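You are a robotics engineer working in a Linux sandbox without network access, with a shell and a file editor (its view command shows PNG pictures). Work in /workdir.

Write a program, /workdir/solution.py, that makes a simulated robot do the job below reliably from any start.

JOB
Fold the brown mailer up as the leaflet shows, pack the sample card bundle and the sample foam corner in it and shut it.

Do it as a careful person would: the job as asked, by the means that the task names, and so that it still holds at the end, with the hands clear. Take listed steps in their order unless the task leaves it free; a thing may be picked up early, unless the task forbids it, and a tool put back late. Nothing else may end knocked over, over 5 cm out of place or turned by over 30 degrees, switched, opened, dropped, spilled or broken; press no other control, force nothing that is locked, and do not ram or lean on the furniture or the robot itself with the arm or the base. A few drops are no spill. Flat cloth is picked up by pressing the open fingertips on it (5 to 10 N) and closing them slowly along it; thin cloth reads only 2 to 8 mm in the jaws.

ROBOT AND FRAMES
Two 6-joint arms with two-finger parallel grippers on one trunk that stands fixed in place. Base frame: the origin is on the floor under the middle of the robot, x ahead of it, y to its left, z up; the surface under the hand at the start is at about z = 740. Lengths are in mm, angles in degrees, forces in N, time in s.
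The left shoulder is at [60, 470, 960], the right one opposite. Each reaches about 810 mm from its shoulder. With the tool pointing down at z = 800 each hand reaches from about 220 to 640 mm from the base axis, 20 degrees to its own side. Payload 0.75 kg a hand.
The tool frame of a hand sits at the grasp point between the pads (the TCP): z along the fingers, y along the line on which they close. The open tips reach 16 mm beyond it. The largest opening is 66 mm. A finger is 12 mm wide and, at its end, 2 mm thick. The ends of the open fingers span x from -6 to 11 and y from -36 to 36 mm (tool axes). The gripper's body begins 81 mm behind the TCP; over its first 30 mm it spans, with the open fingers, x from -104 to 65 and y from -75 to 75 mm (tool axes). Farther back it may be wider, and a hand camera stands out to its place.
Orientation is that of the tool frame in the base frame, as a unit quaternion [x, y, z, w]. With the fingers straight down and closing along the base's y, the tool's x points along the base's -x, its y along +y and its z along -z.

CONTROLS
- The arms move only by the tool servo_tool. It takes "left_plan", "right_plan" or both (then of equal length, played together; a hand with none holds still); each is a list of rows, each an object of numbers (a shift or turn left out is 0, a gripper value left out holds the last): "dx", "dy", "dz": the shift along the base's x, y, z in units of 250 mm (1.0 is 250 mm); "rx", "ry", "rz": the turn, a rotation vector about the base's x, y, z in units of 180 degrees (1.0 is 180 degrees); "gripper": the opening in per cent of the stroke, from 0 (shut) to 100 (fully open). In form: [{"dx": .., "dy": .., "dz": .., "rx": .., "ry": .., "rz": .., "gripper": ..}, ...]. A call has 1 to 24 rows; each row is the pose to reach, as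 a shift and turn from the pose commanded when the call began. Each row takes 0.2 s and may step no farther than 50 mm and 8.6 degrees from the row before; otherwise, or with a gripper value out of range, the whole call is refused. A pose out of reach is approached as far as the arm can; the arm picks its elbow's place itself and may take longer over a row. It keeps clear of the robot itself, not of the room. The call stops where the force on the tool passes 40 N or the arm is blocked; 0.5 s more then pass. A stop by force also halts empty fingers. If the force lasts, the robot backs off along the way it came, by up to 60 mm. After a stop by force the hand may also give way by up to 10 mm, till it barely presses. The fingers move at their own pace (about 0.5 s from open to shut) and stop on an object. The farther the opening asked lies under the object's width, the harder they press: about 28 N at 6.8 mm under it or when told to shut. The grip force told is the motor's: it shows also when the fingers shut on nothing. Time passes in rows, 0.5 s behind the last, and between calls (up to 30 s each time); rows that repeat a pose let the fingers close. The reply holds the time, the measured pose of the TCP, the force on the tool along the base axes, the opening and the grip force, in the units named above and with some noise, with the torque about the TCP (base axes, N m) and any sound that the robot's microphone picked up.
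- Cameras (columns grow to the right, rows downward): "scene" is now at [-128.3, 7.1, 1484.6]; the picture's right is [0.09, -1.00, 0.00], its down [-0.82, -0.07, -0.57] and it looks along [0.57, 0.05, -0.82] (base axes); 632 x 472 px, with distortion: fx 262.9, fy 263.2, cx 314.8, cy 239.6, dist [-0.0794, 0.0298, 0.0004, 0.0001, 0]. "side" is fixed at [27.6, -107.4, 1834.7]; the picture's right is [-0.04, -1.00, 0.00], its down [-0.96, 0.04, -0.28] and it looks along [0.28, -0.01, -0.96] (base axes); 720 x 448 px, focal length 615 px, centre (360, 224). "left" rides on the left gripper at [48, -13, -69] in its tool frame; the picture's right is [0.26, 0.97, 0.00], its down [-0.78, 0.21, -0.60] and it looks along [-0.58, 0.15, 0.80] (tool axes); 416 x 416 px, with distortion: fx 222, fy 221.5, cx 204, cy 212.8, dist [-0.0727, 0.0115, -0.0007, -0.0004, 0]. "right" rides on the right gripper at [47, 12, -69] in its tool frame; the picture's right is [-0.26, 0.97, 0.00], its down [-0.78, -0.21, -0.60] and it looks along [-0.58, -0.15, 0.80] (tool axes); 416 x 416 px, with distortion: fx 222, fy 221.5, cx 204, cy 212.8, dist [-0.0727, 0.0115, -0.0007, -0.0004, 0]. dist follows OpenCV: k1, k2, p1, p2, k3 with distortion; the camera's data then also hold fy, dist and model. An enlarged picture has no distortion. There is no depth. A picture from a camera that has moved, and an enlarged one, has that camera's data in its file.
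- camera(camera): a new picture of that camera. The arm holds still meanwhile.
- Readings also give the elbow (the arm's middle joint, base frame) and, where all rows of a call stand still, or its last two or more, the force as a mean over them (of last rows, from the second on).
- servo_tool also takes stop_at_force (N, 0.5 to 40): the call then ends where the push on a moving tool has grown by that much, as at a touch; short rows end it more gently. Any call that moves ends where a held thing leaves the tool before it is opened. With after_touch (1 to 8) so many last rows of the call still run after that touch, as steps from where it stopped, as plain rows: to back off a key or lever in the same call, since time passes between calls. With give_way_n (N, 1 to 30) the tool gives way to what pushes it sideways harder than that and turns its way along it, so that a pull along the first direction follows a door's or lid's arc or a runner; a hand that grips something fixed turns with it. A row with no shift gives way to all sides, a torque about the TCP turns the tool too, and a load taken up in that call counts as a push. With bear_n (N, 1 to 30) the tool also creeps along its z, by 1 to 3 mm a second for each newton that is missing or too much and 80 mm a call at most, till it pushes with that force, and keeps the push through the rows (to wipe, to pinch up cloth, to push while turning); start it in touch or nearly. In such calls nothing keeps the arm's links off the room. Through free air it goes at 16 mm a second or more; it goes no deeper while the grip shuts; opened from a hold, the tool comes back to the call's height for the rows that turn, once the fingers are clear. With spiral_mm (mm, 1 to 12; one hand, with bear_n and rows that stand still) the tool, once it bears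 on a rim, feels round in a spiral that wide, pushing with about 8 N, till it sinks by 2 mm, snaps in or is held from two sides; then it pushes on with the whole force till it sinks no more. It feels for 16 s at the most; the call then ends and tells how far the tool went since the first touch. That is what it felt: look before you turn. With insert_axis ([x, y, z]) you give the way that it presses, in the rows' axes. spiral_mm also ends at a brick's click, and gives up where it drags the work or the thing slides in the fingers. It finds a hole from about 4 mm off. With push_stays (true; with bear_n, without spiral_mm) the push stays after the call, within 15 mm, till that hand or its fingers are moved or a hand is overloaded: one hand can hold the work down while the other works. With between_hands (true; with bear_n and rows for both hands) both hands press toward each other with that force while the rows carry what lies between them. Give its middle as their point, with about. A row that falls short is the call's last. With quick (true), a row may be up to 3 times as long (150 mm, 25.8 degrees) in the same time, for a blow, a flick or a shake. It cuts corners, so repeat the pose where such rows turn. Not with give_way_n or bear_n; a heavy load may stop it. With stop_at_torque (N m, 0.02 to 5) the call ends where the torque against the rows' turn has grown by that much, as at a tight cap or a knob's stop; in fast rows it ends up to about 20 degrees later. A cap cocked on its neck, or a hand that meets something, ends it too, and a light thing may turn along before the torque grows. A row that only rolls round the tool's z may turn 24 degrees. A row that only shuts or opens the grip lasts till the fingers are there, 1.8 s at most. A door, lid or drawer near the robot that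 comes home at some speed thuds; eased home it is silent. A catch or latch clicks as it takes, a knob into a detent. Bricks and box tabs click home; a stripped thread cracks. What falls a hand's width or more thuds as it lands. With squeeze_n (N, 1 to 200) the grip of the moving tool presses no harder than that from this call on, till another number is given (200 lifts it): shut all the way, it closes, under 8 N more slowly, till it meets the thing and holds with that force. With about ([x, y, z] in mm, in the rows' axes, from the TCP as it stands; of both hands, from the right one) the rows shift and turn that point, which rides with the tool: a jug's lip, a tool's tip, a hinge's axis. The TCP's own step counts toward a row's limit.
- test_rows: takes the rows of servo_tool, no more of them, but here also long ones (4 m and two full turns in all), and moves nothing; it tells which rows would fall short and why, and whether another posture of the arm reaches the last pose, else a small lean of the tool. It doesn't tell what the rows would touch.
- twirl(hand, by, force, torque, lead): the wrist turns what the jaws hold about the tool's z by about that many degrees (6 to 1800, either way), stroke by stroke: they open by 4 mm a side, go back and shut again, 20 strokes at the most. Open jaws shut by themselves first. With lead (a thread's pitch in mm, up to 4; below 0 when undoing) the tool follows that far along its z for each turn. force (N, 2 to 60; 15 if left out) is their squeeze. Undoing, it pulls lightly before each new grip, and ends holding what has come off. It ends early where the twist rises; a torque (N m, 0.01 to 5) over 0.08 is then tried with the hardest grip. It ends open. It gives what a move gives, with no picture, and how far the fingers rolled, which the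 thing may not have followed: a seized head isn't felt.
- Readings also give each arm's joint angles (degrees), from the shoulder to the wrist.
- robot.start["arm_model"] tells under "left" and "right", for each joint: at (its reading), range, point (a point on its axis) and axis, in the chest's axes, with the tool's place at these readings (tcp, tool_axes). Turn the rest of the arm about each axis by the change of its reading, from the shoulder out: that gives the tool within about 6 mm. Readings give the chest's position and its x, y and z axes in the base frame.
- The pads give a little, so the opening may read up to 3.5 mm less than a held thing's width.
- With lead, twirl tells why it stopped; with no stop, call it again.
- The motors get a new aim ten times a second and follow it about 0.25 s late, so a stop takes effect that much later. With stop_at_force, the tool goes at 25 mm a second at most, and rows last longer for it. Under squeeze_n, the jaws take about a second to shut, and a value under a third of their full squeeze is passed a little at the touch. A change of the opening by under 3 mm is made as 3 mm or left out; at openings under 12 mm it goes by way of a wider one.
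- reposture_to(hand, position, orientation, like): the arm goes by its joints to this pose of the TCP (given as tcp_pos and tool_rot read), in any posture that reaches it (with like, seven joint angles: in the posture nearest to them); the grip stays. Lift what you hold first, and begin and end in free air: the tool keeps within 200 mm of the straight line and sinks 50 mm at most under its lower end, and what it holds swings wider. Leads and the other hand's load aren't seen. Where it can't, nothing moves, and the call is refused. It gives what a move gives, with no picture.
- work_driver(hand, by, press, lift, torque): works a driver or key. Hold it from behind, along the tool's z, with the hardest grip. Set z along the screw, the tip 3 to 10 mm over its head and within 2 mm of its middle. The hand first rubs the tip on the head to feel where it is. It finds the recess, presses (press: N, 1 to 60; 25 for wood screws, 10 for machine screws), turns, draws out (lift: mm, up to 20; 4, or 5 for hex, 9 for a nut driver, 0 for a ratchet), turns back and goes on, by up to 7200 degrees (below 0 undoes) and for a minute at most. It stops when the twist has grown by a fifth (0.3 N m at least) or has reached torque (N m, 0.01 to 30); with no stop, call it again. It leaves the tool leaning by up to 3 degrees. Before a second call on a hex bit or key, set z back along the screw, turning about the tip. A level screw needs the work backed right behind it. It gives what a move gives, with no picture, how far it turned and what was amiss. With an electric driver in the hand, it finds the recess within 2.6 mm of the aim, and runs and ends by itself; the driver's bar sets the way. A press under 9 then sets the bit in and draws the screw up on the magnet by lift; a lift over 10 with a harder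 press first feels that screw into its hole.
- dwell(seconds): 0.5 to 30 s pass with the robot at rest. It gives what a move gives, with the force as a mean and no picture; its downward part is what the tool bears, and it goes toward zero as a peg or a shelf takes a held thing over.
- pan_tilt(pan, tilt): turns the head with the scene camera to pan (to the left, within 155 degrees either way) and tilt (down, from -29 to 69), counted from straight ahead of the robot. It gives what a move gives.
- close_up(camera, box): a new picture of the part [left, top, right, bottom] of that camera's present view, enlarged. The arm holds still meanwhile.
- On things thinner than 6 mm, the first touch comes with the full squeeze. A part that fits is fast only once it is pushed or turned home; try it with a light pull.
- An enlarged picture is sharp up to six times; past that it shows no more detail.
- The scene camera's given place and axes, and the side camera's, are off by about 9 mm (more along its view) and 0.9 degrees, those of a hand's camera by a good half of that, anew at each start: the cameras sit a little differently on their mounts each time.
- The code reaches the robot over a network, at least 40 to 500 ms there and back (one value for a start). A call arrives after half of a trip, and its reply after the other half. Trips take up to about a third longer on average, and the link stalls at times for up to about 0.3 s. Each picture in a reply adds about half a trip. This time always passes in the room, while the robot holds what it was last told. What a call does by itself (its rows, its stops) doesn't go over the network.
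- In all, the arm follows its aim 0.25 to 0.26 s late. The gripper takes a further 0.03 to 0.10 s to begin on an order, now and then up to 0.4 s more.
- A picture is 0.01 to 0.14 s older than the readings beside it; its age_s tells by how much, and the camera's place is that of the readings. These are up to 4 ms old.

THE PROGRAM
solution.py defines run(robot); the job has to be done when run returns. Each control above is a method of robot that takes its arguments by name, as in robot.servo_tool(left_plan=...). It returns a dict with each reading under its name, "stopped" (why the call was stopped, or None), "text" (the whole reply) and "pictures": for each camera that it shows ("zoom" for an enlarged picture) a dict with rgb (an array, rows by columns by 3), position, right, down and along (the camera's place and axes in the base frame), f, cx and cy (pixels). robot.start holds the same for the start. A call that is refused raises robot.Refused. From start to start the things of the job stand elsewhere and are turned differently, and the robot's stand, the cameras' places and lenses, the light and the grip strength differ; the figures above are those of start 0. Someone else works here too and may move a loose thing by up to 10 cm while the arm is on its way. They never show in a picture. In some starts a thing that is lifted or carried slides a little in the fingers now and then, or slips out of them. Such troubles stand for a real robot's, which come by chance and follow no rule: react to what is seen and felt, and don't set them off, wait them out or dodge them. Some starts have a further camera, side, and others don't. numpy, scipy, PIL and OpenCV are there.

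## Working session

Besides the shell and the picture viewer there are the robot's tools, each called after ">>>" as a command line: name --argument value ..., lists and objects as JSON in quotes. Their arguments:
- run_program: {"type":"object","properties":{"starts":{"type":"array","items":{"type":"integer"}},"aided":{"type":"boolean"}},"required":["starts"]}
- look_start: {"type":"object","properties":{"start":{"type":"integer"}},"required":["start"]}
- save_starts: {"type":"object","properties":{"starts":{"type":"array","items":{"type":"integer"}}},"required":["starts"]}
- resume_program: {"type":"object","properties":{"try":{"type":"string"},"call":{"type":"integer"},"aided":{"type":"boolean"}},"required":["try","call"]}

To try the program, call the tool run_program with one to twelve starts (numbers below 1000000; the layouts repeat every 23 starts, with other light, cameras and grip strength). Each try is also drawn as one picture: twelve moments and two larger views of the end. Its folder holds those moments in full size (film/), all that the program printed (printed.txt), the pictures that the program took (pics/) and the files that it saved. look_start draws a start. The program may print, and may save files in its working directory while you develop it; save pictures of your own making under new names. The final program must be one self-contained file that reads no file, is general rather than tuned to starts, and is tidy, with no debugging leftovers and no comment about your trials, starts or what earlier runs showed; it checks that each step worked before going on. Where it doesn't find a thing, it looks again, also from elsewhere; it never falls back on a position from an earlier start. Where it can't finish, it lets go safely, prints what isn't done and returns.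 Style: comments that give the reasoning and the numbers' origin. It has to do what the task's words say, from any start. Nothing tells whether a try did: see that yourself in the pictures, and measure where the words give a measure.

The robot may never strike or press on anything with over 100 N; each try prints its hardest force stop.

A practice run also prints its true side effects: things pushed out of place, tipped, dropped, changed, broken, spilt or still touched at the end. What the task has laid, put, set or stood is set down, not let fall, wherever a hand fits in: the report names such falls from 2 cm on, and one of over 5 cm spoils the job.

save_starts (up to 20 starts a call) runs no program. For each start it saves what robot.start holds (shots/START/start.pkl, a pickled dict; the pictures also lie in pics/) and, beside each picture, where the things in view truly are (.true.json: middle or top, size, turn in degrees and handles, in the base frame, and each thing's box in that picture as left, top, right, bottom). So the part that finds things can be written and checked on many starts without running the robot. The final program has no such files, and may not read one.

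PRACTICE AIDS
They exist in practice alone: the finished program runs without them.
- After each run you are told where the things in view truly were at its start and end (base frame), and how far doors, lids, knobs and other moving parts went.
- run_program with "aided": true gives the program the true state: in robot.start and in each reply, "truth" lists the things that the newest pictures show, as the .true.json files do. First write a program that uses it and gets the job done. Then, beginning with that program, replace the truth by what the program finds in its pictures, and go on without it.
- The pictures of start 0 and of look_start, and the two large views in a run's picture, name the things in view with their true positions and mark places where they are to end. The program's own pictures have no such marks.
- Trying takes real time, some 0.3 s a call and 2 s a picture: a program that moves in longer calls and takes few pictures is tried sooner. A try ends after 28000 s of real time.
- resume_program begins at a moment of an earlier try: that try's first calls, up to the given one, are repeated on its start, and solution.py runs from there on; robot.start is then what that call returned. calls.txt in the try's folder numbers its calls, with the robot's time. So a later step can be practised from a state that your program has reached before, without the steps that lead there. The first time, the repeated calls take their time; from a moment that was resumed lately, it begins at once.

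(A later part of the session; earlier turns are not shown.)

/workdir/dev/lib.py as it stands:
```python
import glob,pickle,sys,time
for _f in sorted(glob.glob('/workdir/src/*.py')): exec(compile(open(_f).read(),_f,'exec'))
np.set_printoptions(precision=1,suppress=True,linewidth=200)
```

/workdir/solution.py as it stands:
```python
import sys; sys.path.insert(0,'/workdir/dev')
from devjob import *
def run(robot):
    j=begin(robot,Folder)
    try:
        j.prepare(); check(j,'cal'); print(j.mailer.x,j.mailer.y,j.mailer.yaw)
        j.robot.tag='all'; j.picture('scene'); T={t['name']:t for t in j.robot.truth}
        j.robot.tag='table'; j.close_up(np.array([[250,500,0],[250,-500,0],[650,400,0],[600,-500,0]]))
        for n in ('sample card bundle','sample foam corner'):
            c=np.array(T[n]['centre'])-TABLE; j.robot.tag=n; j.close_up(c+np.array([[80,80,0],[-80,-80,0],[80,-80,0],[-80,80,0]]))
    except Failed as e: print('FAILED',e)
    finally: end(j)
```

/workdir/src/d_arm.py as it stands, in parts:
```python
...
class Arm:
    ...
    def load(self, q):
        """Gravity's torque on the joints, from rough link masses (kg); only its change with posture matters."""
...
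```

View /workdir/v/a.png

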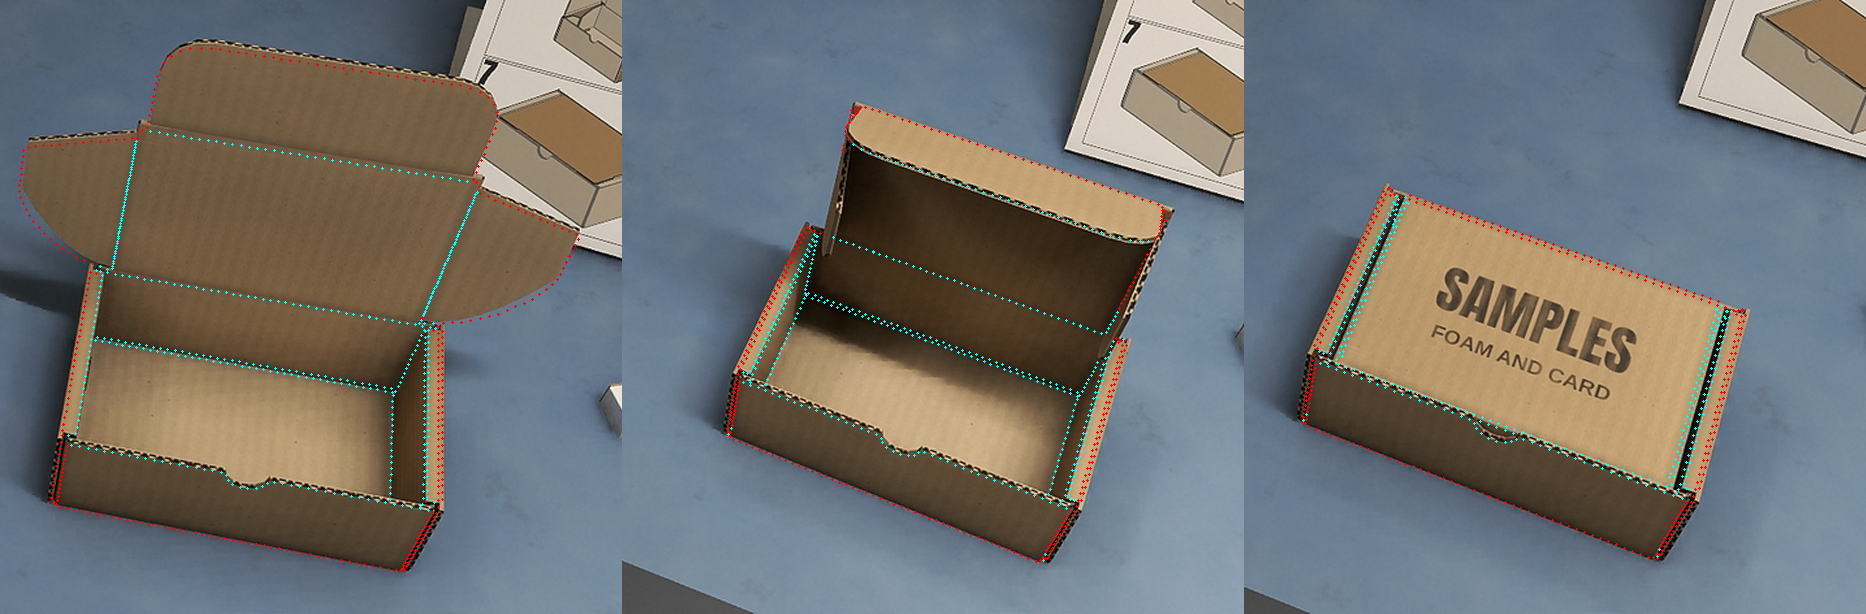

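```bash
cd /workdir; cat > dev/t27.py <<'E'
from lib import *
import json
for st in range(23):
    for f in sorted(glob.glob('/workdir/shots/%d/pics/*.true.json'%st)):
        T={t['name']:t for t in json.load(open(f))['things']}
        if 'mailer leaflet' in T: t=T['mailer leaflet']; print(st,{k:v for k,v in t.items() if k not in('name','box')}); break
    else: print(st,None)
E
cd dev; python3 t27.py | head -30
```

```text
0 None
1 None
2 {'centre': [581.0, -322.0, 873.0], 'size': [420.0, 193.0, 265.0], 'yaw': -94.0, 'tilt': 0, 'foot_top_z': [740.0, 1005.0]}
3 None
4 None
5 None
6 None
7 None
8 None
9 {'centre': [296.0, -602.0, 873.0], 'size': [420.0, 193.0, 265.0], 'yaw': -135.0, 'tilt': 0, 'foot_top_z': [740.0, 1005.0]}
10 None
11 None
12 None
13 None
14 None
15 {'centre': [722.0, -416.0, 873.0], 'size': [420.0, 193.0, 265.0], 'yaw': -92.0, 'tilt': 0, 'foot_top_z': [740.0, 1005.0]}
16 None
17 None
18 None
19 None
20 None
21 None
22 {'centre': [601.0, -377.0, 873.0], 'size': [420.0, 193.0, 265.0], 'yaw': -88.0, 'tilt': 0, 'foot_top_z': [740.0, 1005.0]}
```

```bash
cd /workdir; wc -l src/*.py dev/*.py solution.py; cat src/a_geom.py src/b_model.py src/c_vision.py
```

```text
    51 src/a_geom.py
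    79 src/b_model.py
   191 src/c_vision.py
   237 src/d_arm.py
   104 src/e_find.py
   132 src/f_cell.py
    97 src/g_hands.py
   357 src/h_fold.py
    17 dev/an1.py
    74 dev/base.py
    82 dev/coll.py
    12 dev/crop.py
    90 dev/ctl.py
   131 dev/devjob.py
     4 dev/dry.py
    15 dev/ds.py
     9 dev/h1.py
    13 dev/h2.py
    26 dev/h3.py
    26 dev/h4.py
    20 dev/h5.py
    35 dev/h6.py
    11 dev/h7.py
    36 dev/hs.py
    27 dev/kin.py
    11 dev/lagchk.py
     6 dev/lay.py
     3 dev/lib.py
     7 dev/mv.py
    10 dev/q.py
    18 dev/rect.py
    38 dev/s1.py
     6 dev/s2.py
    12 dev/s3.py
     2 dev/s4.py
     5 dev/s5.py
    76 dev/see.py
    13 dev/show.py
   103 dev/sim.py
    18 dev/t1.py
    12 dev/t10.py
    29 dev/t2.py
    11 dev/t20.py
    12 dev/t21.py
    28 dev/t22.py
    14 dev/t23.py
    17 dev/t24.py
    12 dev/t25.py
    11 dev/t26.py
     7 dev/t27.py
    14 dev/t3.py
    35 dev/t4.py
    18 dev/t5.py
     5 dev/t6.py
    12 dev/t7.py
    14 dev/t8.py
    12 dev/t9.py
    12 dev/tops.py
    12 dev/vis.py
    12 solution.py
  2503 total
import re

import cv2
import numpy as np
from scipy.optimize import least_squares
from scipy.spatial.transform import Rotation

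HANDS = ('left', 'right')
SIDE = {'left': -1, 'right': 1}      # sign of the mailer's X on that hand's side
OTHER = {'left': 'right', 'right': 'left'}
# All work is done in the base frame lowered onto the table top.
TABLE = np.array([0.0, 0.0, 740.0])


class Failed(Exception):
    """A step could not be done; the text says which."""


def unit(v):
    v = np.asarray(v, float)
    return v / np.linalg.norm(v)


def spin(vector):
    """Rotation matrix of a rotation vector in radians."""
    return cv2.Rodrigues(np.asarray(vector, float))[0]


def rot(axis, degrees):
    return spin(unit(axis) * np.radians(degrees))


def turn_between(R0, R1):
    return Rotation.from_matrix(R1 @ R0.T).as_rotvec()


def yawed(degrees):
    return rot([0, 0, 1], degrees)


def aim(fingers, camera):
    """Tool orientation with the fingers along one direction and the camera side (+x) toward another."""
    z = unit(fingers)
    y = unit(np.cross(z, camera))
    return np.c_[np.cross(y, z), y, z]


def wrap(degrees, period=360):
    return (degrees + period / 2) % period - period / 2


# ---------------------------------------------------------------- the mailer
# Mailer frame: origin under the middle of the base, X along it to the right, Y toward the lid.
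BOARD = 3.0
HALF_X, HALF_Y = 93.2, 56.6          # creases of the side walls and of the front and back wall


def make_panels():
    """The flat blank's panels: parent, crease and outline in mm; 'cut' lists the free edges."""
    panels = {}

    def add(name, parent, crease, outward, outline, cut):
        panels[name] = dict(parent=parent, crease=np.array([*crease, BOARD / 2]),
                            axis=np.cross([*outward, 0], [0, 0, 1.0]), outline=np.array(outline, float), cut=cut)

    def arc(x, y, r, first, last, n):
        return [(x + r * np.cos(a), y + r * np.sin(a)) for a in np.radians(np.linspace(first, last, n))]

    add('base', None, (0, 0), (1, 0), [(-93.2, -56.6), (93.2, -56.6), (93.2, 56.6), (-93.2, 56.6)], [])
    add('front', 'base', (0, -56.6), (0, -1),
        [(-90, -56.6), (-90, -119)] + arc(0, -119, 11, 180, 0, 5) + [(90, -119), (90, -56.6)], range(1, 7))
    add('back', 'base', (0, 56.6), (0, 1), [(90, 56.6), (90, 119.5), (-90, 119.5), (-90, 56.6)], [])
    add('lid', 'back', (0, 119.5), (0, 1), [(82, 119.5), (82, 229), (-82, 229), (-82, 119.5)], [])
    add('flap', 'lid', (0, 229), (0, 1),
        [(78, 229)] + arc(58, 267, 20, 0, 90, 4) + arc(-58, 267, 20, 90, 180, 4) + [(-78, 229)], range(9))
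    for hand, s in SIDE.items():
        def add_side(name, parent, x, outline, cut):
            add(f'{hand} {name}', parent, (s * x, 0), (s, 0), [(s * a, b) for a, b in outline], cut)

        add_side('outer', 'base', 93.2, [(93.2, -58), (156.3, -58), (156.3, 58), (93.2, 58)], [0, 2])
        add_side('top', f'{hand} outer', 156.3, [(156.3, -54), (163.1, -54), (163.1, 54), (156.3, 54)], [])
        add_side('inner', f'{hand} top', 163.1,
                 [(163.1, -54)] + [(225.4, y) for y in (-51, -42, -18, 18, 42, 51)] + [(163.1, 54)], [0, 1, 3, 5, 6])
        for t, wall in ((-1, 'front'), (1, 'back')):
            add_side(f'{wall} ear', wall, 90,
                     [(90, t * 59.5), (143, t * 59.5), (143, t * 101), (118, t * 115), (90, t * 117)], range(4))
        add_side('wing', 'lid', 82,
                 [(82, 121.5), (100, 126), (116, 136), (129, 151), (137, 168), (137, 203), (82, 223)], range(6))
    return panels


PANELS = make_panels()


class Mailer:
    """Where the mailer lies and how far each crease is folded (degrees, inward)."""

    def __init__(self, x, y, yaw, folds=None):
        self.x, self.y, self.yaw = x, y, yaw
        self.folds = {name: 0.0 for name in PANELS if name != 'base'} | (folds or {})

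    def but(self, folds=None):
        return Mailer(self.x, self.y, self.yaw, self.folds | (folds or {}))

    @property
    def axes(self):
        return yawed(self.yaw)

    def world(self, point):
        return np.asarray(point, float) @ self.axes.T + [self.x, self.y, 0]

    def local(self, point):
        return (np.asarray(point, float) - [self.x, self.y, 0]) @ self.axes

    def placed(self):
        """For each panel the rotation and shift that carry it from the flat blank into the room."""
        out = {'base': (self.axes, np.array([self.x, self.y, 0.0]))}
        for name, fold in self.folds.items():
            panel = PANELS[name]
            R, t = out[panel['parent']]
            Q = spin(panel['axis'] * np.radians(fold))
            out[name] = (R @ Q, t + R @ (panel['crease'] - Q @ panel['crease']))
        return out

    def on(self, name, x, y):
        """Mailer-frame place of the point of a panel that lies at x, y in the flat blank."""
        R, t = self.placed()[name]
        return self.local(R @ [x, y, BOARD / 2] + t)


# ---------------------------------------------------------------- pictures
class View:
    """A picture with its camera, and maps of how brown and how bright it is and of where the robot is."""

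    def __init__(self, picture):
        self.data = picture
        self.position = picture['position'] - TABLE
        self.axes = Rotation.from_matrix(np.c_[picture['right'], picture['down'], picture['along']]).as_matrix()
        self.rgb = cv2.GaussianBlur(picture['rgb'].astype(np.float32), (0, 0), 0.7)
        self.size = np.array(self.rgb.shape[1::-1])
        self.bright = self.rgb.sum(2)
        self.brown = (self.rgb[..., 0] - self.rgb[..., 2]) / (self.bright + 60)
        # The robot is black or dark grey; the opening spares the board's thin dark edges.
        dark = (self.bright < 130) | ((self.bright < 260) & (np.ptp(self.rgb, axis=2) < 0.04 * self.bright + 3))
        kernel = np.ones((5, 5), np.uint8)
        self.robot = cv2.dilate(cv2.morphologyEx(dark.astype(np.uint8), cv2.MORPH_OPEN, kernel), kernel).astype(np.float32)

    def moved(self, change):
        """The same picture with its camera shifted by change[:3] and turned by change[3:]."""
        return self.at(self.position + change[:3], spin(change[3:]) @ self.axes)

    def at(self, position, axes):
        view = object.__new__(View)
        view.__dict__.update(self.__dict__, position=position, axes=axes)
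        return view

    def project(self, points):
        d = (np.asarray(points, float) - self.position) @ self.axes
        depth = np.maximum(d[..., 2], 0.4 * np.linalg.norm(d, axis=-1))     # keeps what is behind out of the picture
        x, y = d[..., 0] / depth, d[..., 1] / depth
        if 'dist' in self.data:
            k1, k2, p1, p2, k3 = self.data['dist']
            r2 = x * x + y * y
            gain = 1 + r2 * (k1 + r2 * (k2 + r2 * k3))
            x, y = (x * gain + 2 * p1 * x * y + p2 * (r2 + 2 * x * x),
                    y * gain + 2 * p2 * x * y + p1 * (r2 + 2 * y * y))
        f = self.data['f']
        return np.stack([self.data['cx'] + f * x, self.data['cy'] + self.data.get('fy', f) * y], -1)

    def scale(self, mailer):
        """Pixels per mm at the mailer."""
        return self.data['f'] / np.linalg.norm(self.position - mailer.world([0, 0, 0]))

    def inside(self, pixels):
        return ((pixels > 2) & (pixels < self.size - 3)).all(-1)


def sample(image, pixels):
    pixels = pixels.astype(np.float32)
    return cv2.remap(image, pixels[..., 0], pixels[..., 1], cv2.INTER_LINEAR, borderMode=cv2.BORDER_REPLICATE)


def make_edges(spacing=4.0):
    """Points along all panel edges: panel number, place in the flat blank, outward direction, is it a cut edge."""
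    rows = []
    for number, panel in enumerate(PANELS.values()):
        corners = panel['outline']
        sense = np.sign(cv2.contourArea(corners.astype(np.float32), True))
        for i, (a, b) in enumerate(zip(corners, np.roll(corners, -1, 0))):
            along, count = unit(b - a), max(1, int(np.linalg.norm(b - a) / spacing))
            for part in (np.arange(count) + 0.5) / count:
                rows.append([number, *(a + part * (b - a)), BOARD / 2, sense * along[1], -sense * along[0], 0, i in panel['cut']])
    rows = np.array(rows, float)
    return rows[:, 0].astype(int), rows[:, 1:4], rows[:, 4:7], rows[:, 7] > 0


EDGE_PANEL, EDGE_PLACE, EDGE_OUTWARD, EDGE_CUT = make_edges()


def edge_points(mailer, eye):
    """The edge points in the room, on the face of the board that is turned to the eye, and their directions."""
    placed = list(mailer.placed().values())
    R = np.array([p[0] for p in placed])[EDGE_PANEL]
    points = np.einsum('nij,nj->ni', R, EDGE_PLACE) + np.array([p[1] for p in placed])[EDGE_PANEL]
    normal = R[:, :, 2] * np.sign(((eye - points) * R[:, :, 2]).sum(1))[:, None]
    return points + normal * BOARD / 2, np.einsum('nij,nj->ni', R, EDGE_OUTWARD), normal


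def first_hit(mailer, eye, points):
    """For the rays from the eye through the points: the first panel met (or -1), and how far beyond the point."""
    rays = points - eye
    nearest, panel_hit = np.full(len(points), np.inf), np.full(len(points), -1)
    for number, (name, (R, t)) in enumerate(mailer.placed().items()):
        origin, d = (eye - t) @ R, rays @ R
        reach = (BOARD / 2 - origin[2]) / np.where(np.abs(d[:, 2]) < 1e-9, 1e-9, d[:, 2])
        x, y = (origin[:2] + reach[:, None] * d[:, :2]).T[..., None]
        a = PANELS[name]['outline']
        b = np.roll(a, -1, 0)
        crossing = ((a[:, 1] > y) != (b[:, 1] > y)) & (x < a[:, 0] + (y - a[:, 1]) * (b[:, 0] - a[:, 0]) / (b[:, 1] - a[:, 1] + 1e-9))
        hit = (crossing.sum(1) % 2 == 1) & (reach > 0) & (reach < nearest)
        nearest[hit], panel_hit[hit] = reach[hit], number
    return panel_hit, (nearest - 1) * np.linalg.norm(rays, axis=1)


def seen_edges(view, mailer):
    """The edge points that the view should show: numbers, pixels, outward picture directions, is it the outline."""
    points, outward, normal = edge_points(mailer, view.position)
    pixels = view.project(points)
    along = view.project(points + np.cross(normal, outward)) - pixels
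    across = np.c_[along[:, 1], -along[:, 0]] / (np.linalg.norm(along, axis=1, keepdims=True) + 1e-9)
    across *= np.sign(((view.project(points + outward) - pixels) * across).sum(1))[:, None]
    ray = points - view.position
    ray /= np.linalg.norm(ray, axis=1, keepdims=True)
    aside = across @ view.axes[:, :2].T
    front, depth = first_hit(mailer, view.position, points - 2 * outward)
    visible = view.inside(pixels) & ((front == EDGE_PANEL) | (depth > -3)) & (np.abs((ray * normal).sum(1)) > 0.06)
    behind = first_hit(mailer, view.position, points + 5 * aside)[0]
    chosen = np.flatnonzero(visible & (np.linalg.norm(along, axis=1) > 0.05))
    return chosen, pixels[chosen], across[chosen], behind[chosen] < 0


def find_outline(view, pixels, across, reach):
    """Looks across the expected outline, up to reach pixels, for the step from brown to not brown."""
    steps = np.arange(-reach - 1.5, reach + 1.6, 0.5)
    line = pixels[:, None] + across[:, None] * steps[:, None]
    brown = sample(view.brown, line)
    free = (sample(view.robot, line) < 0.1) & view.inside(line)
    fall, steps = (brown[:, :-6] - brown[:, 6:]) * free[:, 3:-3], steps[3:-3]
    best = (np.minimum(fall, 0.25) * (1 - 0.3 * np.abs(steps) / reach) + 0.1 * fall).argmax(1).clip(2, len(steps) - 3)
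    near = np.take_along_axis(fall, best[:, None] + np.arange(-2, 3), 1)
    weight = near.clip(0) ** 4 + 1e-12
    offset = steps[best] + 0.5 * weight @ np.arange(-2, 3) / weight.sum(1)
    found = (near[:, 2] > 0.07) & (near[:, 0] > 0) & (near[:, 4] > 0)
    return pixels + across * offset[:, None], found, free[:, len(steps) // 2 + 3]


def fit_outline(scene, spread, reaches):
    """Fits parameters so that the model's outline lies on the pictured one.

    scene(parameters) gives the view and the mailer; spread is how far each parameter may be expected to be from
    zero. Returns the parameters, their information matrix, the number of outline points that agree, and their share.
    """
    spread = np.asarray(spread, float)
    x, prior = np.zeros(len(spread)), np.diag(spread ** -2)
    for reach in reaches:
        view, mailer = scene(x)
        chosen, pixels, across, outline = seen_edges(view, mailer)
        if outline.sum() < 10:
            return x, prior, 0, 0.0
        target, found, free = find_outline(view, pixels[outline], across[outline], reach)
        chosen, target, across = chosen[outline][found], target[found], across[outline][found]

        def misses(parameters):
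            v, m = scene(parameters)
            return ((v.project(edge_points(m, v.position)[0][chosen]) - target) * across).sum(1)

        miss = misses(x)
        slope = np.stack([(misses(x + d) - miss) / d.sum() for d in np.diag(spread / 100)], 1)
        step = np.zeros(len(x))
        for k in range(5):
            # Cauchy weights with a shrinking scale: stray matches count less and less.
            scale = max(reach / (2 + 2 * k), 0.6)
            weight = 0.25 / (scale ** 2 + (miss + slope @ step) ** 2)
            information = slope.T @ (slope * weight[:, None]) + prior
            step = -np.linalg.solve(information, slope.T @ (weight * miss) + prior @ x)
        x = x + step
    agree = int((np.abs(miss + slope @ step) < 1.5).sum())
    return x, information, agree, agree / max(free.sum(), agree, 1)


def carried(name):
    """Numbers of a panel and of all that hang on it."""
    names = [name]
    for other, panel in PANELS.items():
        if panel['parent'] in names:
            names.append(other)
    return [list(PANELS).index(n) for n in names]


def contrast(view, scale):
    """Structure tensor (xx, xy, yy) of the colours' logarithms, per mm; scale is in pixels per mm."""
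    logs = cv2.GaussianBlur(np.log(view.rgb + 20), (0, 0), 0.5 * scale)
    dy, dx = np.gradient(logs * scale, axis=(0, 1))
    return cv2.GaussianBlur(np.dstack([(dx * dx).mean(2), (dx * dy).mean(2), (dy * dy).mean(2)]), (0, 0), 1.0 * scale)


def edge_support(view, tensor, mailer, name):
    """How well the picture bears out the free edges and the outline of a panel and of what hangs on it."""
    chosen, pixels, across, outline = seen_edges(view, mailer)
    keep = np.isin(EDGE_PANEL[chosen], carried(name)) & (EDGE_CUT[chosen] | outline)
    if not keep.any():
        return 0.0
    pixels, (nx, ny), outline = pixels[keep, None], across[keep].T, outline[keep]
    xx, xy, yy = sample(tensor, pixels)[:, 0].T
    sharp = np.sqrt(np.maximum(xx * nx * nx + 2 * xy * nx * ny + yy * ny * ny, 0))
    gap = across[keep, None] * 3.5 * view.scale(mailer)
    inner, outer = sample(view.brown, pixels - gap)[:, 0], sample(view.brown, pixels + gap)[:, 0]
    support = np.minimum(sharp / 0.06, 1) + outline * np.clip((inner - outer) / 0.12, 0, 1) - 0.5 * (1 + outline) - (inner < 0.04)
    return float(support @ (sample(view.robot, pixels)[:, 0] < 0.1))
```

```bash
cd /workdir; cat src/d_arm.py src/e_find.py
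```

```text
# ---------------------------------------------------------------- the arms
JOINTS = [0, 1, 3, 4, 5, 6]          # the third of the seven readings is a fixed joint
OPEN = 66.0
TIP = np.array([2.5, 0.0, 16.0])     # middle between the finger ends, in the tool frame
# The soft joints: degrees of give for each N m, and the usual size of three causes of lag with how much they vary:
# a constant, a sag for each N m of gravity, and friction (which at the shoulder grows with the load).
GIVE = np.radians([0.75, 0.26, 0.27, 0.7, 0.55, 0.7])
USUAL_LAG = np.radians([[0, 0, 0.25], [0.35, 0.09, 0.6], [0, 0.19, 0.55], [0, 0.4, 0.23], [0, 0.3, 0.25], [0, 0, 0.38]])
LAG_SPREAD = np.radians([0.3, 0.05, 0.12])
LAG_NOISE = np.radians(0.25)


class Way:
    """A pose of the TCP to pass through, the opening (None keeps it) and the force to exert there."""

    def __init__(self, p, R, opening=None, push=(0, 0, 0)):
        self.p, self.R, self.opening, self.push = np.asarray(p, float), R, opening, np.asarray(push, float)


class Arm:
    """One arm's kinematics, the errors of its readings, and how its soft joints lag behind their command."""

    def __init__(self, hand, start):
        model, chest = start['arm_model'][hand], np.array(start['chest position']) - TABLE
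        self.hand = hand
        self.rest = np.radians(np.array(model['at'])[JOINTS])
        self.limits = np.radians(np.array(model['range'])[JOINTS])
        self.points = np.array(model['point'])[JOINTS] + chest
        self.axes = np.array([unit(a) for a in np.array(model['axis'])[JOINTS]])
        self.tcp = np.array(model['tcp']) + chest
        self.tool = Rotation.from_matrix(np.array(model['tool_axes']).T).as_matrix()
        self.errors = np.zeros(18)       # joint zeros; shift and turn of the arm's foot; the same of its camera
        self.lag_terms, self.lag_doubt = USUAL_LAG.copy(), np.array([np.diag(LAG_SPREAD ** 2)] * 6)
        self.read(start)
        self.wanted, self.command, self.heading = self.q, self.q, np.zeros(6)
        self.opening, self.push, self.synced = OPEN, np.zeros(3), False
        self.trim = np.zeros(3)          # a local correction of the aim

    def read(self, reply):
        self.q = np.radians(np.array(reply[self.hand + '_joint angles'])[JOINTS])
        self.force = np.array(reply[self.hand + '_force'])
        self.width = reply[self.hand + '_gripper_width']

    def chain(self, q):
        """TCP, tool axes, joint places and joint axes as the robot itself reckons them."""
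        R, t, points, axes = np.eye(3), np.zeros(3), [], []
        for point, axis, angle in zip(self.points, self.axes, q - self.rest):
            points.append(R @ point + t)
            axes.append(R @ axis)
            Q = spin(axis * angle)
            R, t = R @ Q, t + R @ (point - Q @ point)
        return R @ self.tcp + t, R @ self.tool, np.array(points), np.array(axes)

    def pose(self, q=None, errors=None):
        """The true TCP and tool axes at these joint readings."""
        errors = self.errors if errors is None else errors
        p, R = self.chain((self.q if q is None else q) + errors[:6])[:2]
        Q = spin(errors[9:12])
        return self.points[1] + errors[6:9] + Q @ (p - self.points[1]), Q @ R

    def solve(self, p, R, q, limited=True):
        """Joint readings near q for a true pose, or None where it is out of reach."""
        for _ in range(40):
            p1, R1 = self.pose(q)
            miss = np.r_[p - p1, 200 * turn_between(R1, R)]      # 200 mm: from the wrist to the TCP
            if np.abs(miss).max() < 0.05:
                return q if not limited or ((q > self.limits[:, 0]) & (q < self.limits[:, 1])).all() else None
            tcp, _, points, axes = self.chain(q + self.errors[:6])
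            J = np.r_[np.cross(axes, tcp - points).T, 200 * axes.T]
            step = np.linalg.solve(J.T @ J + 4 * np.eye(6), J.T @ miss)
            q = q + step * min(1, 0.4 / np.abs(step).max())
        return None

    def posture(self, p, R, bend=1):
        """The posture for a pose: elbow up, and the wrist bent downward (1) or upward (-1)."""
        away = p - self.points[0]
        waist = np.arctan2(away[1], away[0]) * np.sign(self.axes[0, 2])
        q = self.solve(p, R, np.r_[waist, np.radians([10, 100, 0, 70, 0])], limited=False)
        if q is None:
            return None
        if wrap(q[4], 2 * np.pi) * bend < 0:
            q = q * [1, 1, 1, 1, -1, 1] + [0, 0, 0, np.pi, 0, np.pi]
        return self.solve(p, R, wrap(q, 2 * np.pi))

    def load(self, q):
        """Gravity's torque on the joints, from rough link masses (kg); only its change with posture matters."""
        p, R, points, axes = self.chain(q)
        masses = ((0.8, 1, 0.3 * points[1] + 0.7 * points[2]), (0.55, 2, 0.4 * points[2] + 0.6 * points[3]),
                  (0.4, 3, 0.4 * points[3] + 0.6 * points[4]), (0.85, 5, p - 110 * R[:, 2]))
        torque = np.zeros(6)
        for mass, last, centre in masses:
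            torque[:last + 1] += mass * (axes * np.cross(centre - points, [0, 0, -0.00981])).sum(1)[:last + 1]
        return torque

    def lag_causes(self, q, heading):
        load = self.load(q)
        return np.c_[np.ones(6), load, -heading * np.array([1, 0.08 + 0.142 * abs(load[1]), 1, 1, 1, 1])]

    def lag(self, q, heading):
        """Reading minus command in free air, for joints that last moved in the given senses."""
        return (self.lag_terms * self.lag_causes(q, heading)).sum(1)

    def learn(self, joints):
        """Refines the lag terms of these joints with the lag now read (a Kalman update)."""
        causes, surprise = self.lag_causes(self.q, self.heading), self.q - self.command - self.lag(self.q, self.heading)
        for k in np.flatnonzero(joints):
            gain = self.lag_doubt[k] @ causes[k] / (causes[k] @ self.lag_doubt[k] @ causes[k] + LAG_NOISE ** 2)
            self.lag_terms[k] += gain * np.clip(surprise[k], -3 * LAG_NOISE, 3 * LAG_NOISE)
            self.lag_doubt[k] -= np.outer(gain, causes[k] @ self.lag_doubt[k])

    def lead(self, q, push):
        """How far the joints must be commanded beyond q for the fingertips to exert a force."""
        p, R, points, axes = self.chain(q)
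        return GIVE * (np.cross(axes, p + R @ TIP - points) @ push) / 1000


def between(pose0, pose1, step, turn, least=1):
    """Evenly spaced poses after pose0 up to pose1, at most step mm and turn degrees apart."""
    (p0, R0), (p1, R1) = pose0, pose1
    v = turn_between(R0, R1)
    n = int(max(1, least, np.ceil(np.linalg.norm(p1 - p0) / step), np.ceil(np.degrees(np.linalg.norm(v)) / turn)))
    return [(p0 + (p1 - p0) * i / n, spin(v * i / n) @ R0) for i in range(1, n + 1)]


class Arms:
    """Moves both arms along true poses; each joint is commanded ahead by its sag and friction."""

    def __init__(self, robot):
        self.robot = robot
        self.arm = {hand: Arm(hand, robot.start) for hand in HANDS}
        self.reply = robot.start

    clicks = 0

    def take(self, reply):
        self.reply = reply
        self.clicks += str(reply.get('heard', '')).count('click')
        for arm in self.arm.values():
            arm.read(reply)
        return reply

    def reposture(self, hand, p, R, bend=1):
        """Goes to a pose by the robot's own joint move; after this the command is known in absolute terms."""
        arm = self.arm[hand]
        q = arm.posture(p, R, bend)
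        if q is None:
            raise Failed(f'the {hand} arm does not reach {np.round(p + TABLE)}')
        command = q - arm.lag(q, 0)
        p, R = arm.chain(command)[:2]
        self.take(self.robot.reposture_to(hand=hand, position=(p + TABLE).tolist(), orientation=Rotation.from_matrix(R).as_quat().tolist(),
                                          like=np.insert(np.degrees(command), 2, 0).tolist()))
        arm.command, arm.wanted, arm.push, arm.trim, arm.synced = command, q, np.zeros(3), np.zeros(3), True

    def rows(self, commands):
        """Rows for the first commands, as many as one call takes, and how many commands are done after each."""
        plans, done = {hand: [] for hand in commands}, []
        begin = last = {hand: self.arm[hand].chain(self.arm[hand].command)[:2] for hand in commands}
        for i in range(max(map(len, commands.values()))):
            now = {hand: path[min(i, len(path) - 1)] for hand, path in commands.items()}
            poses = {hand: self.arm[hand].chain(q)[:2] for hand, (q, _) in now.items()}
            steps = {hand: between(last[hand], poses[hand], 49, 8.5) for hand in commands}
            count = max(map(len, steps.values()))
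            if len(done) + count > 24:
                break
            for hand, (p0, R0) in begin.items():
                for p, R in steps[hand] + steps[hand][-1:] * (count - len(steps[hand])):
                    values = np.r_[(p - p0) / 250, turn_between(R0, R) / np.pi]
                    plans[hand].append(dict(zip(('dx', 'dy', 'dz', 'rx', 'ry', 'rz'), values.tolist())))
                    if now[hand][1] is not None:
                        plans[hand][-1]['gripper'] = float(100 * now[hand][1] / OPEN)
            done += [i] * (count - 1) + [i + 1]
            last = poses
        return {hand + '_plan': plan for hand, plan in plans.items()}, done

    def play(self, commands, carrying=False, **options):
        """Sends lists of (joint command, opening); returns False if the robot was stopped on the way."""
        moving = list(commands)
        while True:
            plans, done = self.rows(commands)
            stopped = self.take(self.robot.servo_tool(**plans, **options))['stopped']
            row = re.search(r'row (\d+)', stopped or '')
            count = max(1, done[min(int(row[1]), len(done)) - 1] if row else done[-1])
            for hand, path in commands.items():
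                arm = self.arm[hand]
                arm.command = path[:count][-1][0]
                arm.opening = next((g for _, g in path[:count][::-1] if g is not None), arm.opening)
            if not stopped and count >= max(map(len, commands.values())):
                return True
            commands = {hand: path[count:] or path[-1:] for hand, path in commands.items()}
            if not stopped:
                continue
            # A stop resets the commands of both arms, so a hand that holds still has to take up its push again.
            still = {hand: [(arm.command, None)] * 2 for hand, arm in self.arm.items() if hand not in moving}
            for arm in self.arm.values():
                arm.command, arm.synced = arm.q - arm.lag(arm.q, 0), False
            commands |= still
            # A panel that slides along the fingers is also reported as a lost load; that is no reason to stop.
            if carrying or 'left the tool' not in stopped:
                for hand in moving:
                    self.arm[hand].wanted, self.arm[hand].push = self.arm[hand].q, np.zeros(3)
                if still:
                    self.play(still)
                return False

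    def move(self, ways, step=40, turn=7, free=True, steady=False, **options):
        """Moves hands through lists of Ways, in rows of step mm and turn degrees; free says that nothing is touched."""
        commands, ends = {}, {}
        for hand, way in ways.items():
            arm, commands[hand] = self.arm[hand], []
            q, heading, push, run = arm.wanted, arm.heading, arm.push, np.zeros(6)
            last, goal = arm.pose(q), q + arm.lead(q, push)
            for point in way:
                p, next_push = point.p + arm.trim, point.push
                # A push grows by 4 N a row at most, so that the lagging arm lands softly.
                poses = between(last, (p, point.R), step, turn, np.ceil(np.abs(next_push - push).max() / 4))
                for pose, force in zip(poses, np.linspace(push, next_push, len(poses) + 1)[1:]):
                    q = arm.solve(*pose, q)
                    if q is None:
                        raise Failed(f'the {hand} arm does not reach {np.round(pose[0] + TABLE)}')
                    change = q + arm.lead(q, force) - goal
                    goal = goal + change
                    heading = heading if steady else np.clip(heading + change / np.radians(0.08), -1, 1)
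                    run = np.where(run * change >= 0, run, 0) + change
                    commands[hand].append((goal - arm.lag(q, heading), point.opening))
                last, push = (p, point.R), next_push
            ends[hand] = q, heading, push, run
        if not self.play(commands, **options):
            return False
        for hand, (q, heading, push, run) in ends.items():
            arm = self.arm[hand]
            arm.wanted, arm.heading, arm.push = q, heading, push
            if free and arm.synced and not push.any():
                # Only a joint that has run clear of its sticking range tells anything about its lag.
                arm.learn(np.abs(run) > np.radians(0.7))
        return True


# ---------------------------------------------------------------- finding things
def table_map(view, image, xs, ys, height=0.0):
    """An image of the view laid out on a level plane: rows follow xs, columns follow ys."""
    grid = np.stack([*np.meshgrid(xs, ys, indexing='ij'), np.full((len(xs), len(ys)), height)], -1)
    pixels = view.project(grid)
    return sample(image, pixels) * (view.inside(pixels) if image.ndim == 2 else view.inside(pixels)[..., None])


def search_blank(view):
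    """Coarse place of the flat blank: its shape is slid and turned over a map of brown (+1) and table (-1)."""
    cell, half = 4.0, 76
    xs, ys = np.arange(-200, 1000, cell), np.arange(-750, 750, cell)
    evidence = np.clip((view.brown - 0.02) / 0.05, -1, 1) * (1 - view.robot)
    evidence = table_map(view, evidence.astype(np.float32), xs, ys)
    evidence[(xs < 200) | (xs > 720)] = 0            # the robot's deck hides the near part; the wall is beyond
    best = (-np.inf, None)
    for yaw in range(-180, 180, 4):
        shape = np.zeros((2 * half + 1, 2 * half + 1), np.float32)
        for panel in PANELS.values():
            corners = panel['outline'] @ yawed(yaw)[:2, :2].T / cell + half
            cv2.fillPoly(shape, [np.round(corners[:, ::-1]).astype(np.int32)], 1.0)
        _, score, _, (column, row) = cv2.minMaxLoc(cv2.matchTemplate(evidence, shape, cv2.TM_CCORR))
        if score > best[0]:
            best = (score, Mailer(xs[row + half], ys[column + half], yaw))
    return best[1]


THICK = 17.0                         # height of both things to be packed
BLUE, CARD, WHITE = (85, 110, 140), (170, 135, 90), (215, 215, 210)


def block(x0, x1, y0, y1):
    return np.array([(x0, y0), (x1, y0), (x1, y1), (x0, y1)], float)


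# Each thing from above, as coloured blocks in mm.
LOOKS = {'card bundle': [(block(-25, 25, -45, 45), (160, 110, 55)), (block(-26.5, 26.5, 12.3, 30.5), WHITE),
                         (block(-26.5, 26.5, -18.2, 0), WHITE)],
         'foam corner': [(block(-35, 35, -35, -11), WHITE), (block(-35, -11, -35, 35), WHITE)]}


class Thing:
    """One of the things to be packed, where it lies, and how well the picture matched it (1 at best)."""

    def __init__(self, name, x, y, yaw, match=1.0):
        self.name, self.middle, self.yaw, self.match = name, np.array([x, y, 0.0]), yaw, match

    def world(self, point):
        return np.asarray(point, float) @ yawed(self.yaw).T + self.middle

    def corners(self):
        flat = np.vstack([corners for corners, _ in LOOKS[self.name]])
        return self.world(np.c_[flat, np.zeros(len(flat))])


def match_thing(view, name, near, reach, cell, yaws, top, ground):
    """Slides and turns a drawing of the thing over a map of the plane of its top face."""
    half = int(62 / cell)
    xs, ys = (near[k] + cell * np.arange(-int(reach[k] / cell) - half, int(reach[k] / cell) + half + 1) for k in (0, 1))
    colours = cv2.GaussianBlur(view.rgb, (0, 0), max(0.3, 0.4 * cell * view.data['f'] / np.linalg.norm(view.position - [*near[:2], top])))
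    image = table_map(view, colours, xs, ys, top)
    seen = table_map(view, 1 - view.robot, xs, ys, top) > 0.5
    if seen.mean() < 0.2:
        return Thing(name, *near[:2], 0, 0.0)
    image[~seen] = np.median(image[seen], 0)
    foot = (view.position - near)[:2] * THICK / (view.position[2] - top + THICK)     # where the sides show
    best = Thing(name, *near[:2], 0, 0.0)
    for yaw in yaws:
        drawing = np.full((2 * half + 1, 2 * half + 1, 3), ground, np.uint8)
        for shade, shifts in ((0.55, (0 * foot, foot)), (1, (0 * foot,))):
            for corners, colour in LOOKS[name]:
                points = np.vstack([corners @ yawed(yaw)[:2, :2].T + shift for shift in shifts]) / cell + half
                hull = cv2.convexHull(np.round(16 * points[:, ::-1]).astype(np.int32))
                cv2.fillConvexPoly(drawing, hull, [shade * c for c in colour], cv2.LINE_AA, 4)
        scores = cv2.matchTemplate(image, cv2.GaussianBlur(drawing.astype(np.float32), (0, 0), 0.8), cv2.TM_CCOEFF_NORMED)
        _, score, _, (column, row) = cv2.minMaxLoc(np.nan_to_num(scores))
        if score > best.match:
            best = Thing(name, xs[row + half], ys[column + half], yaw, score)
    return best


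def find_thing(view, name, near, reach, top=THICK, ground=BLUE):
    thing = match_thing(view, name, near, reach, 3, range(0, 360, 8), top, ground)
    return match_thing(view, name, thing.middle, (9, 9), 1, thing.yaw + np.arange(-9, 9.1, 1.5), top, ground)


def finger_corner(side, width):
    """The corner of a finger end that stands out farthest in the hand's picture, in the tool frame."""
    return np.array([6.5, side * (width / 2 + 0.9), 17.3])


def find_finger_corner(view, guess, side):
    """The outermost point of the black finger near the expected pixel."""
    (x, y), half = np.round(guess).astype(int), 36
    patch = cv2.resize(view.bright[y - half:y + half, x - half:x + half], None, fx=4, fy=4)
    dark = (patch < 0.45 * np.percentile(patch, [5, 75]).sum()).astype(np.uint8)
    count, labels, stats, _ = cv2.connectedComponentsWithStats(dark)
    if count < 2:
        return guess
    rows, columns = np.nonzero(labels == 1 + stats[1:, cv2.CC_STAT_AREA].argmax())
    i = (-rows - side * 0.5 * columns).argmax()
    return (np.array([columns[i], rows[i]]) + 0.5) / 4 - 0.5 + [x - half, y - half]
```

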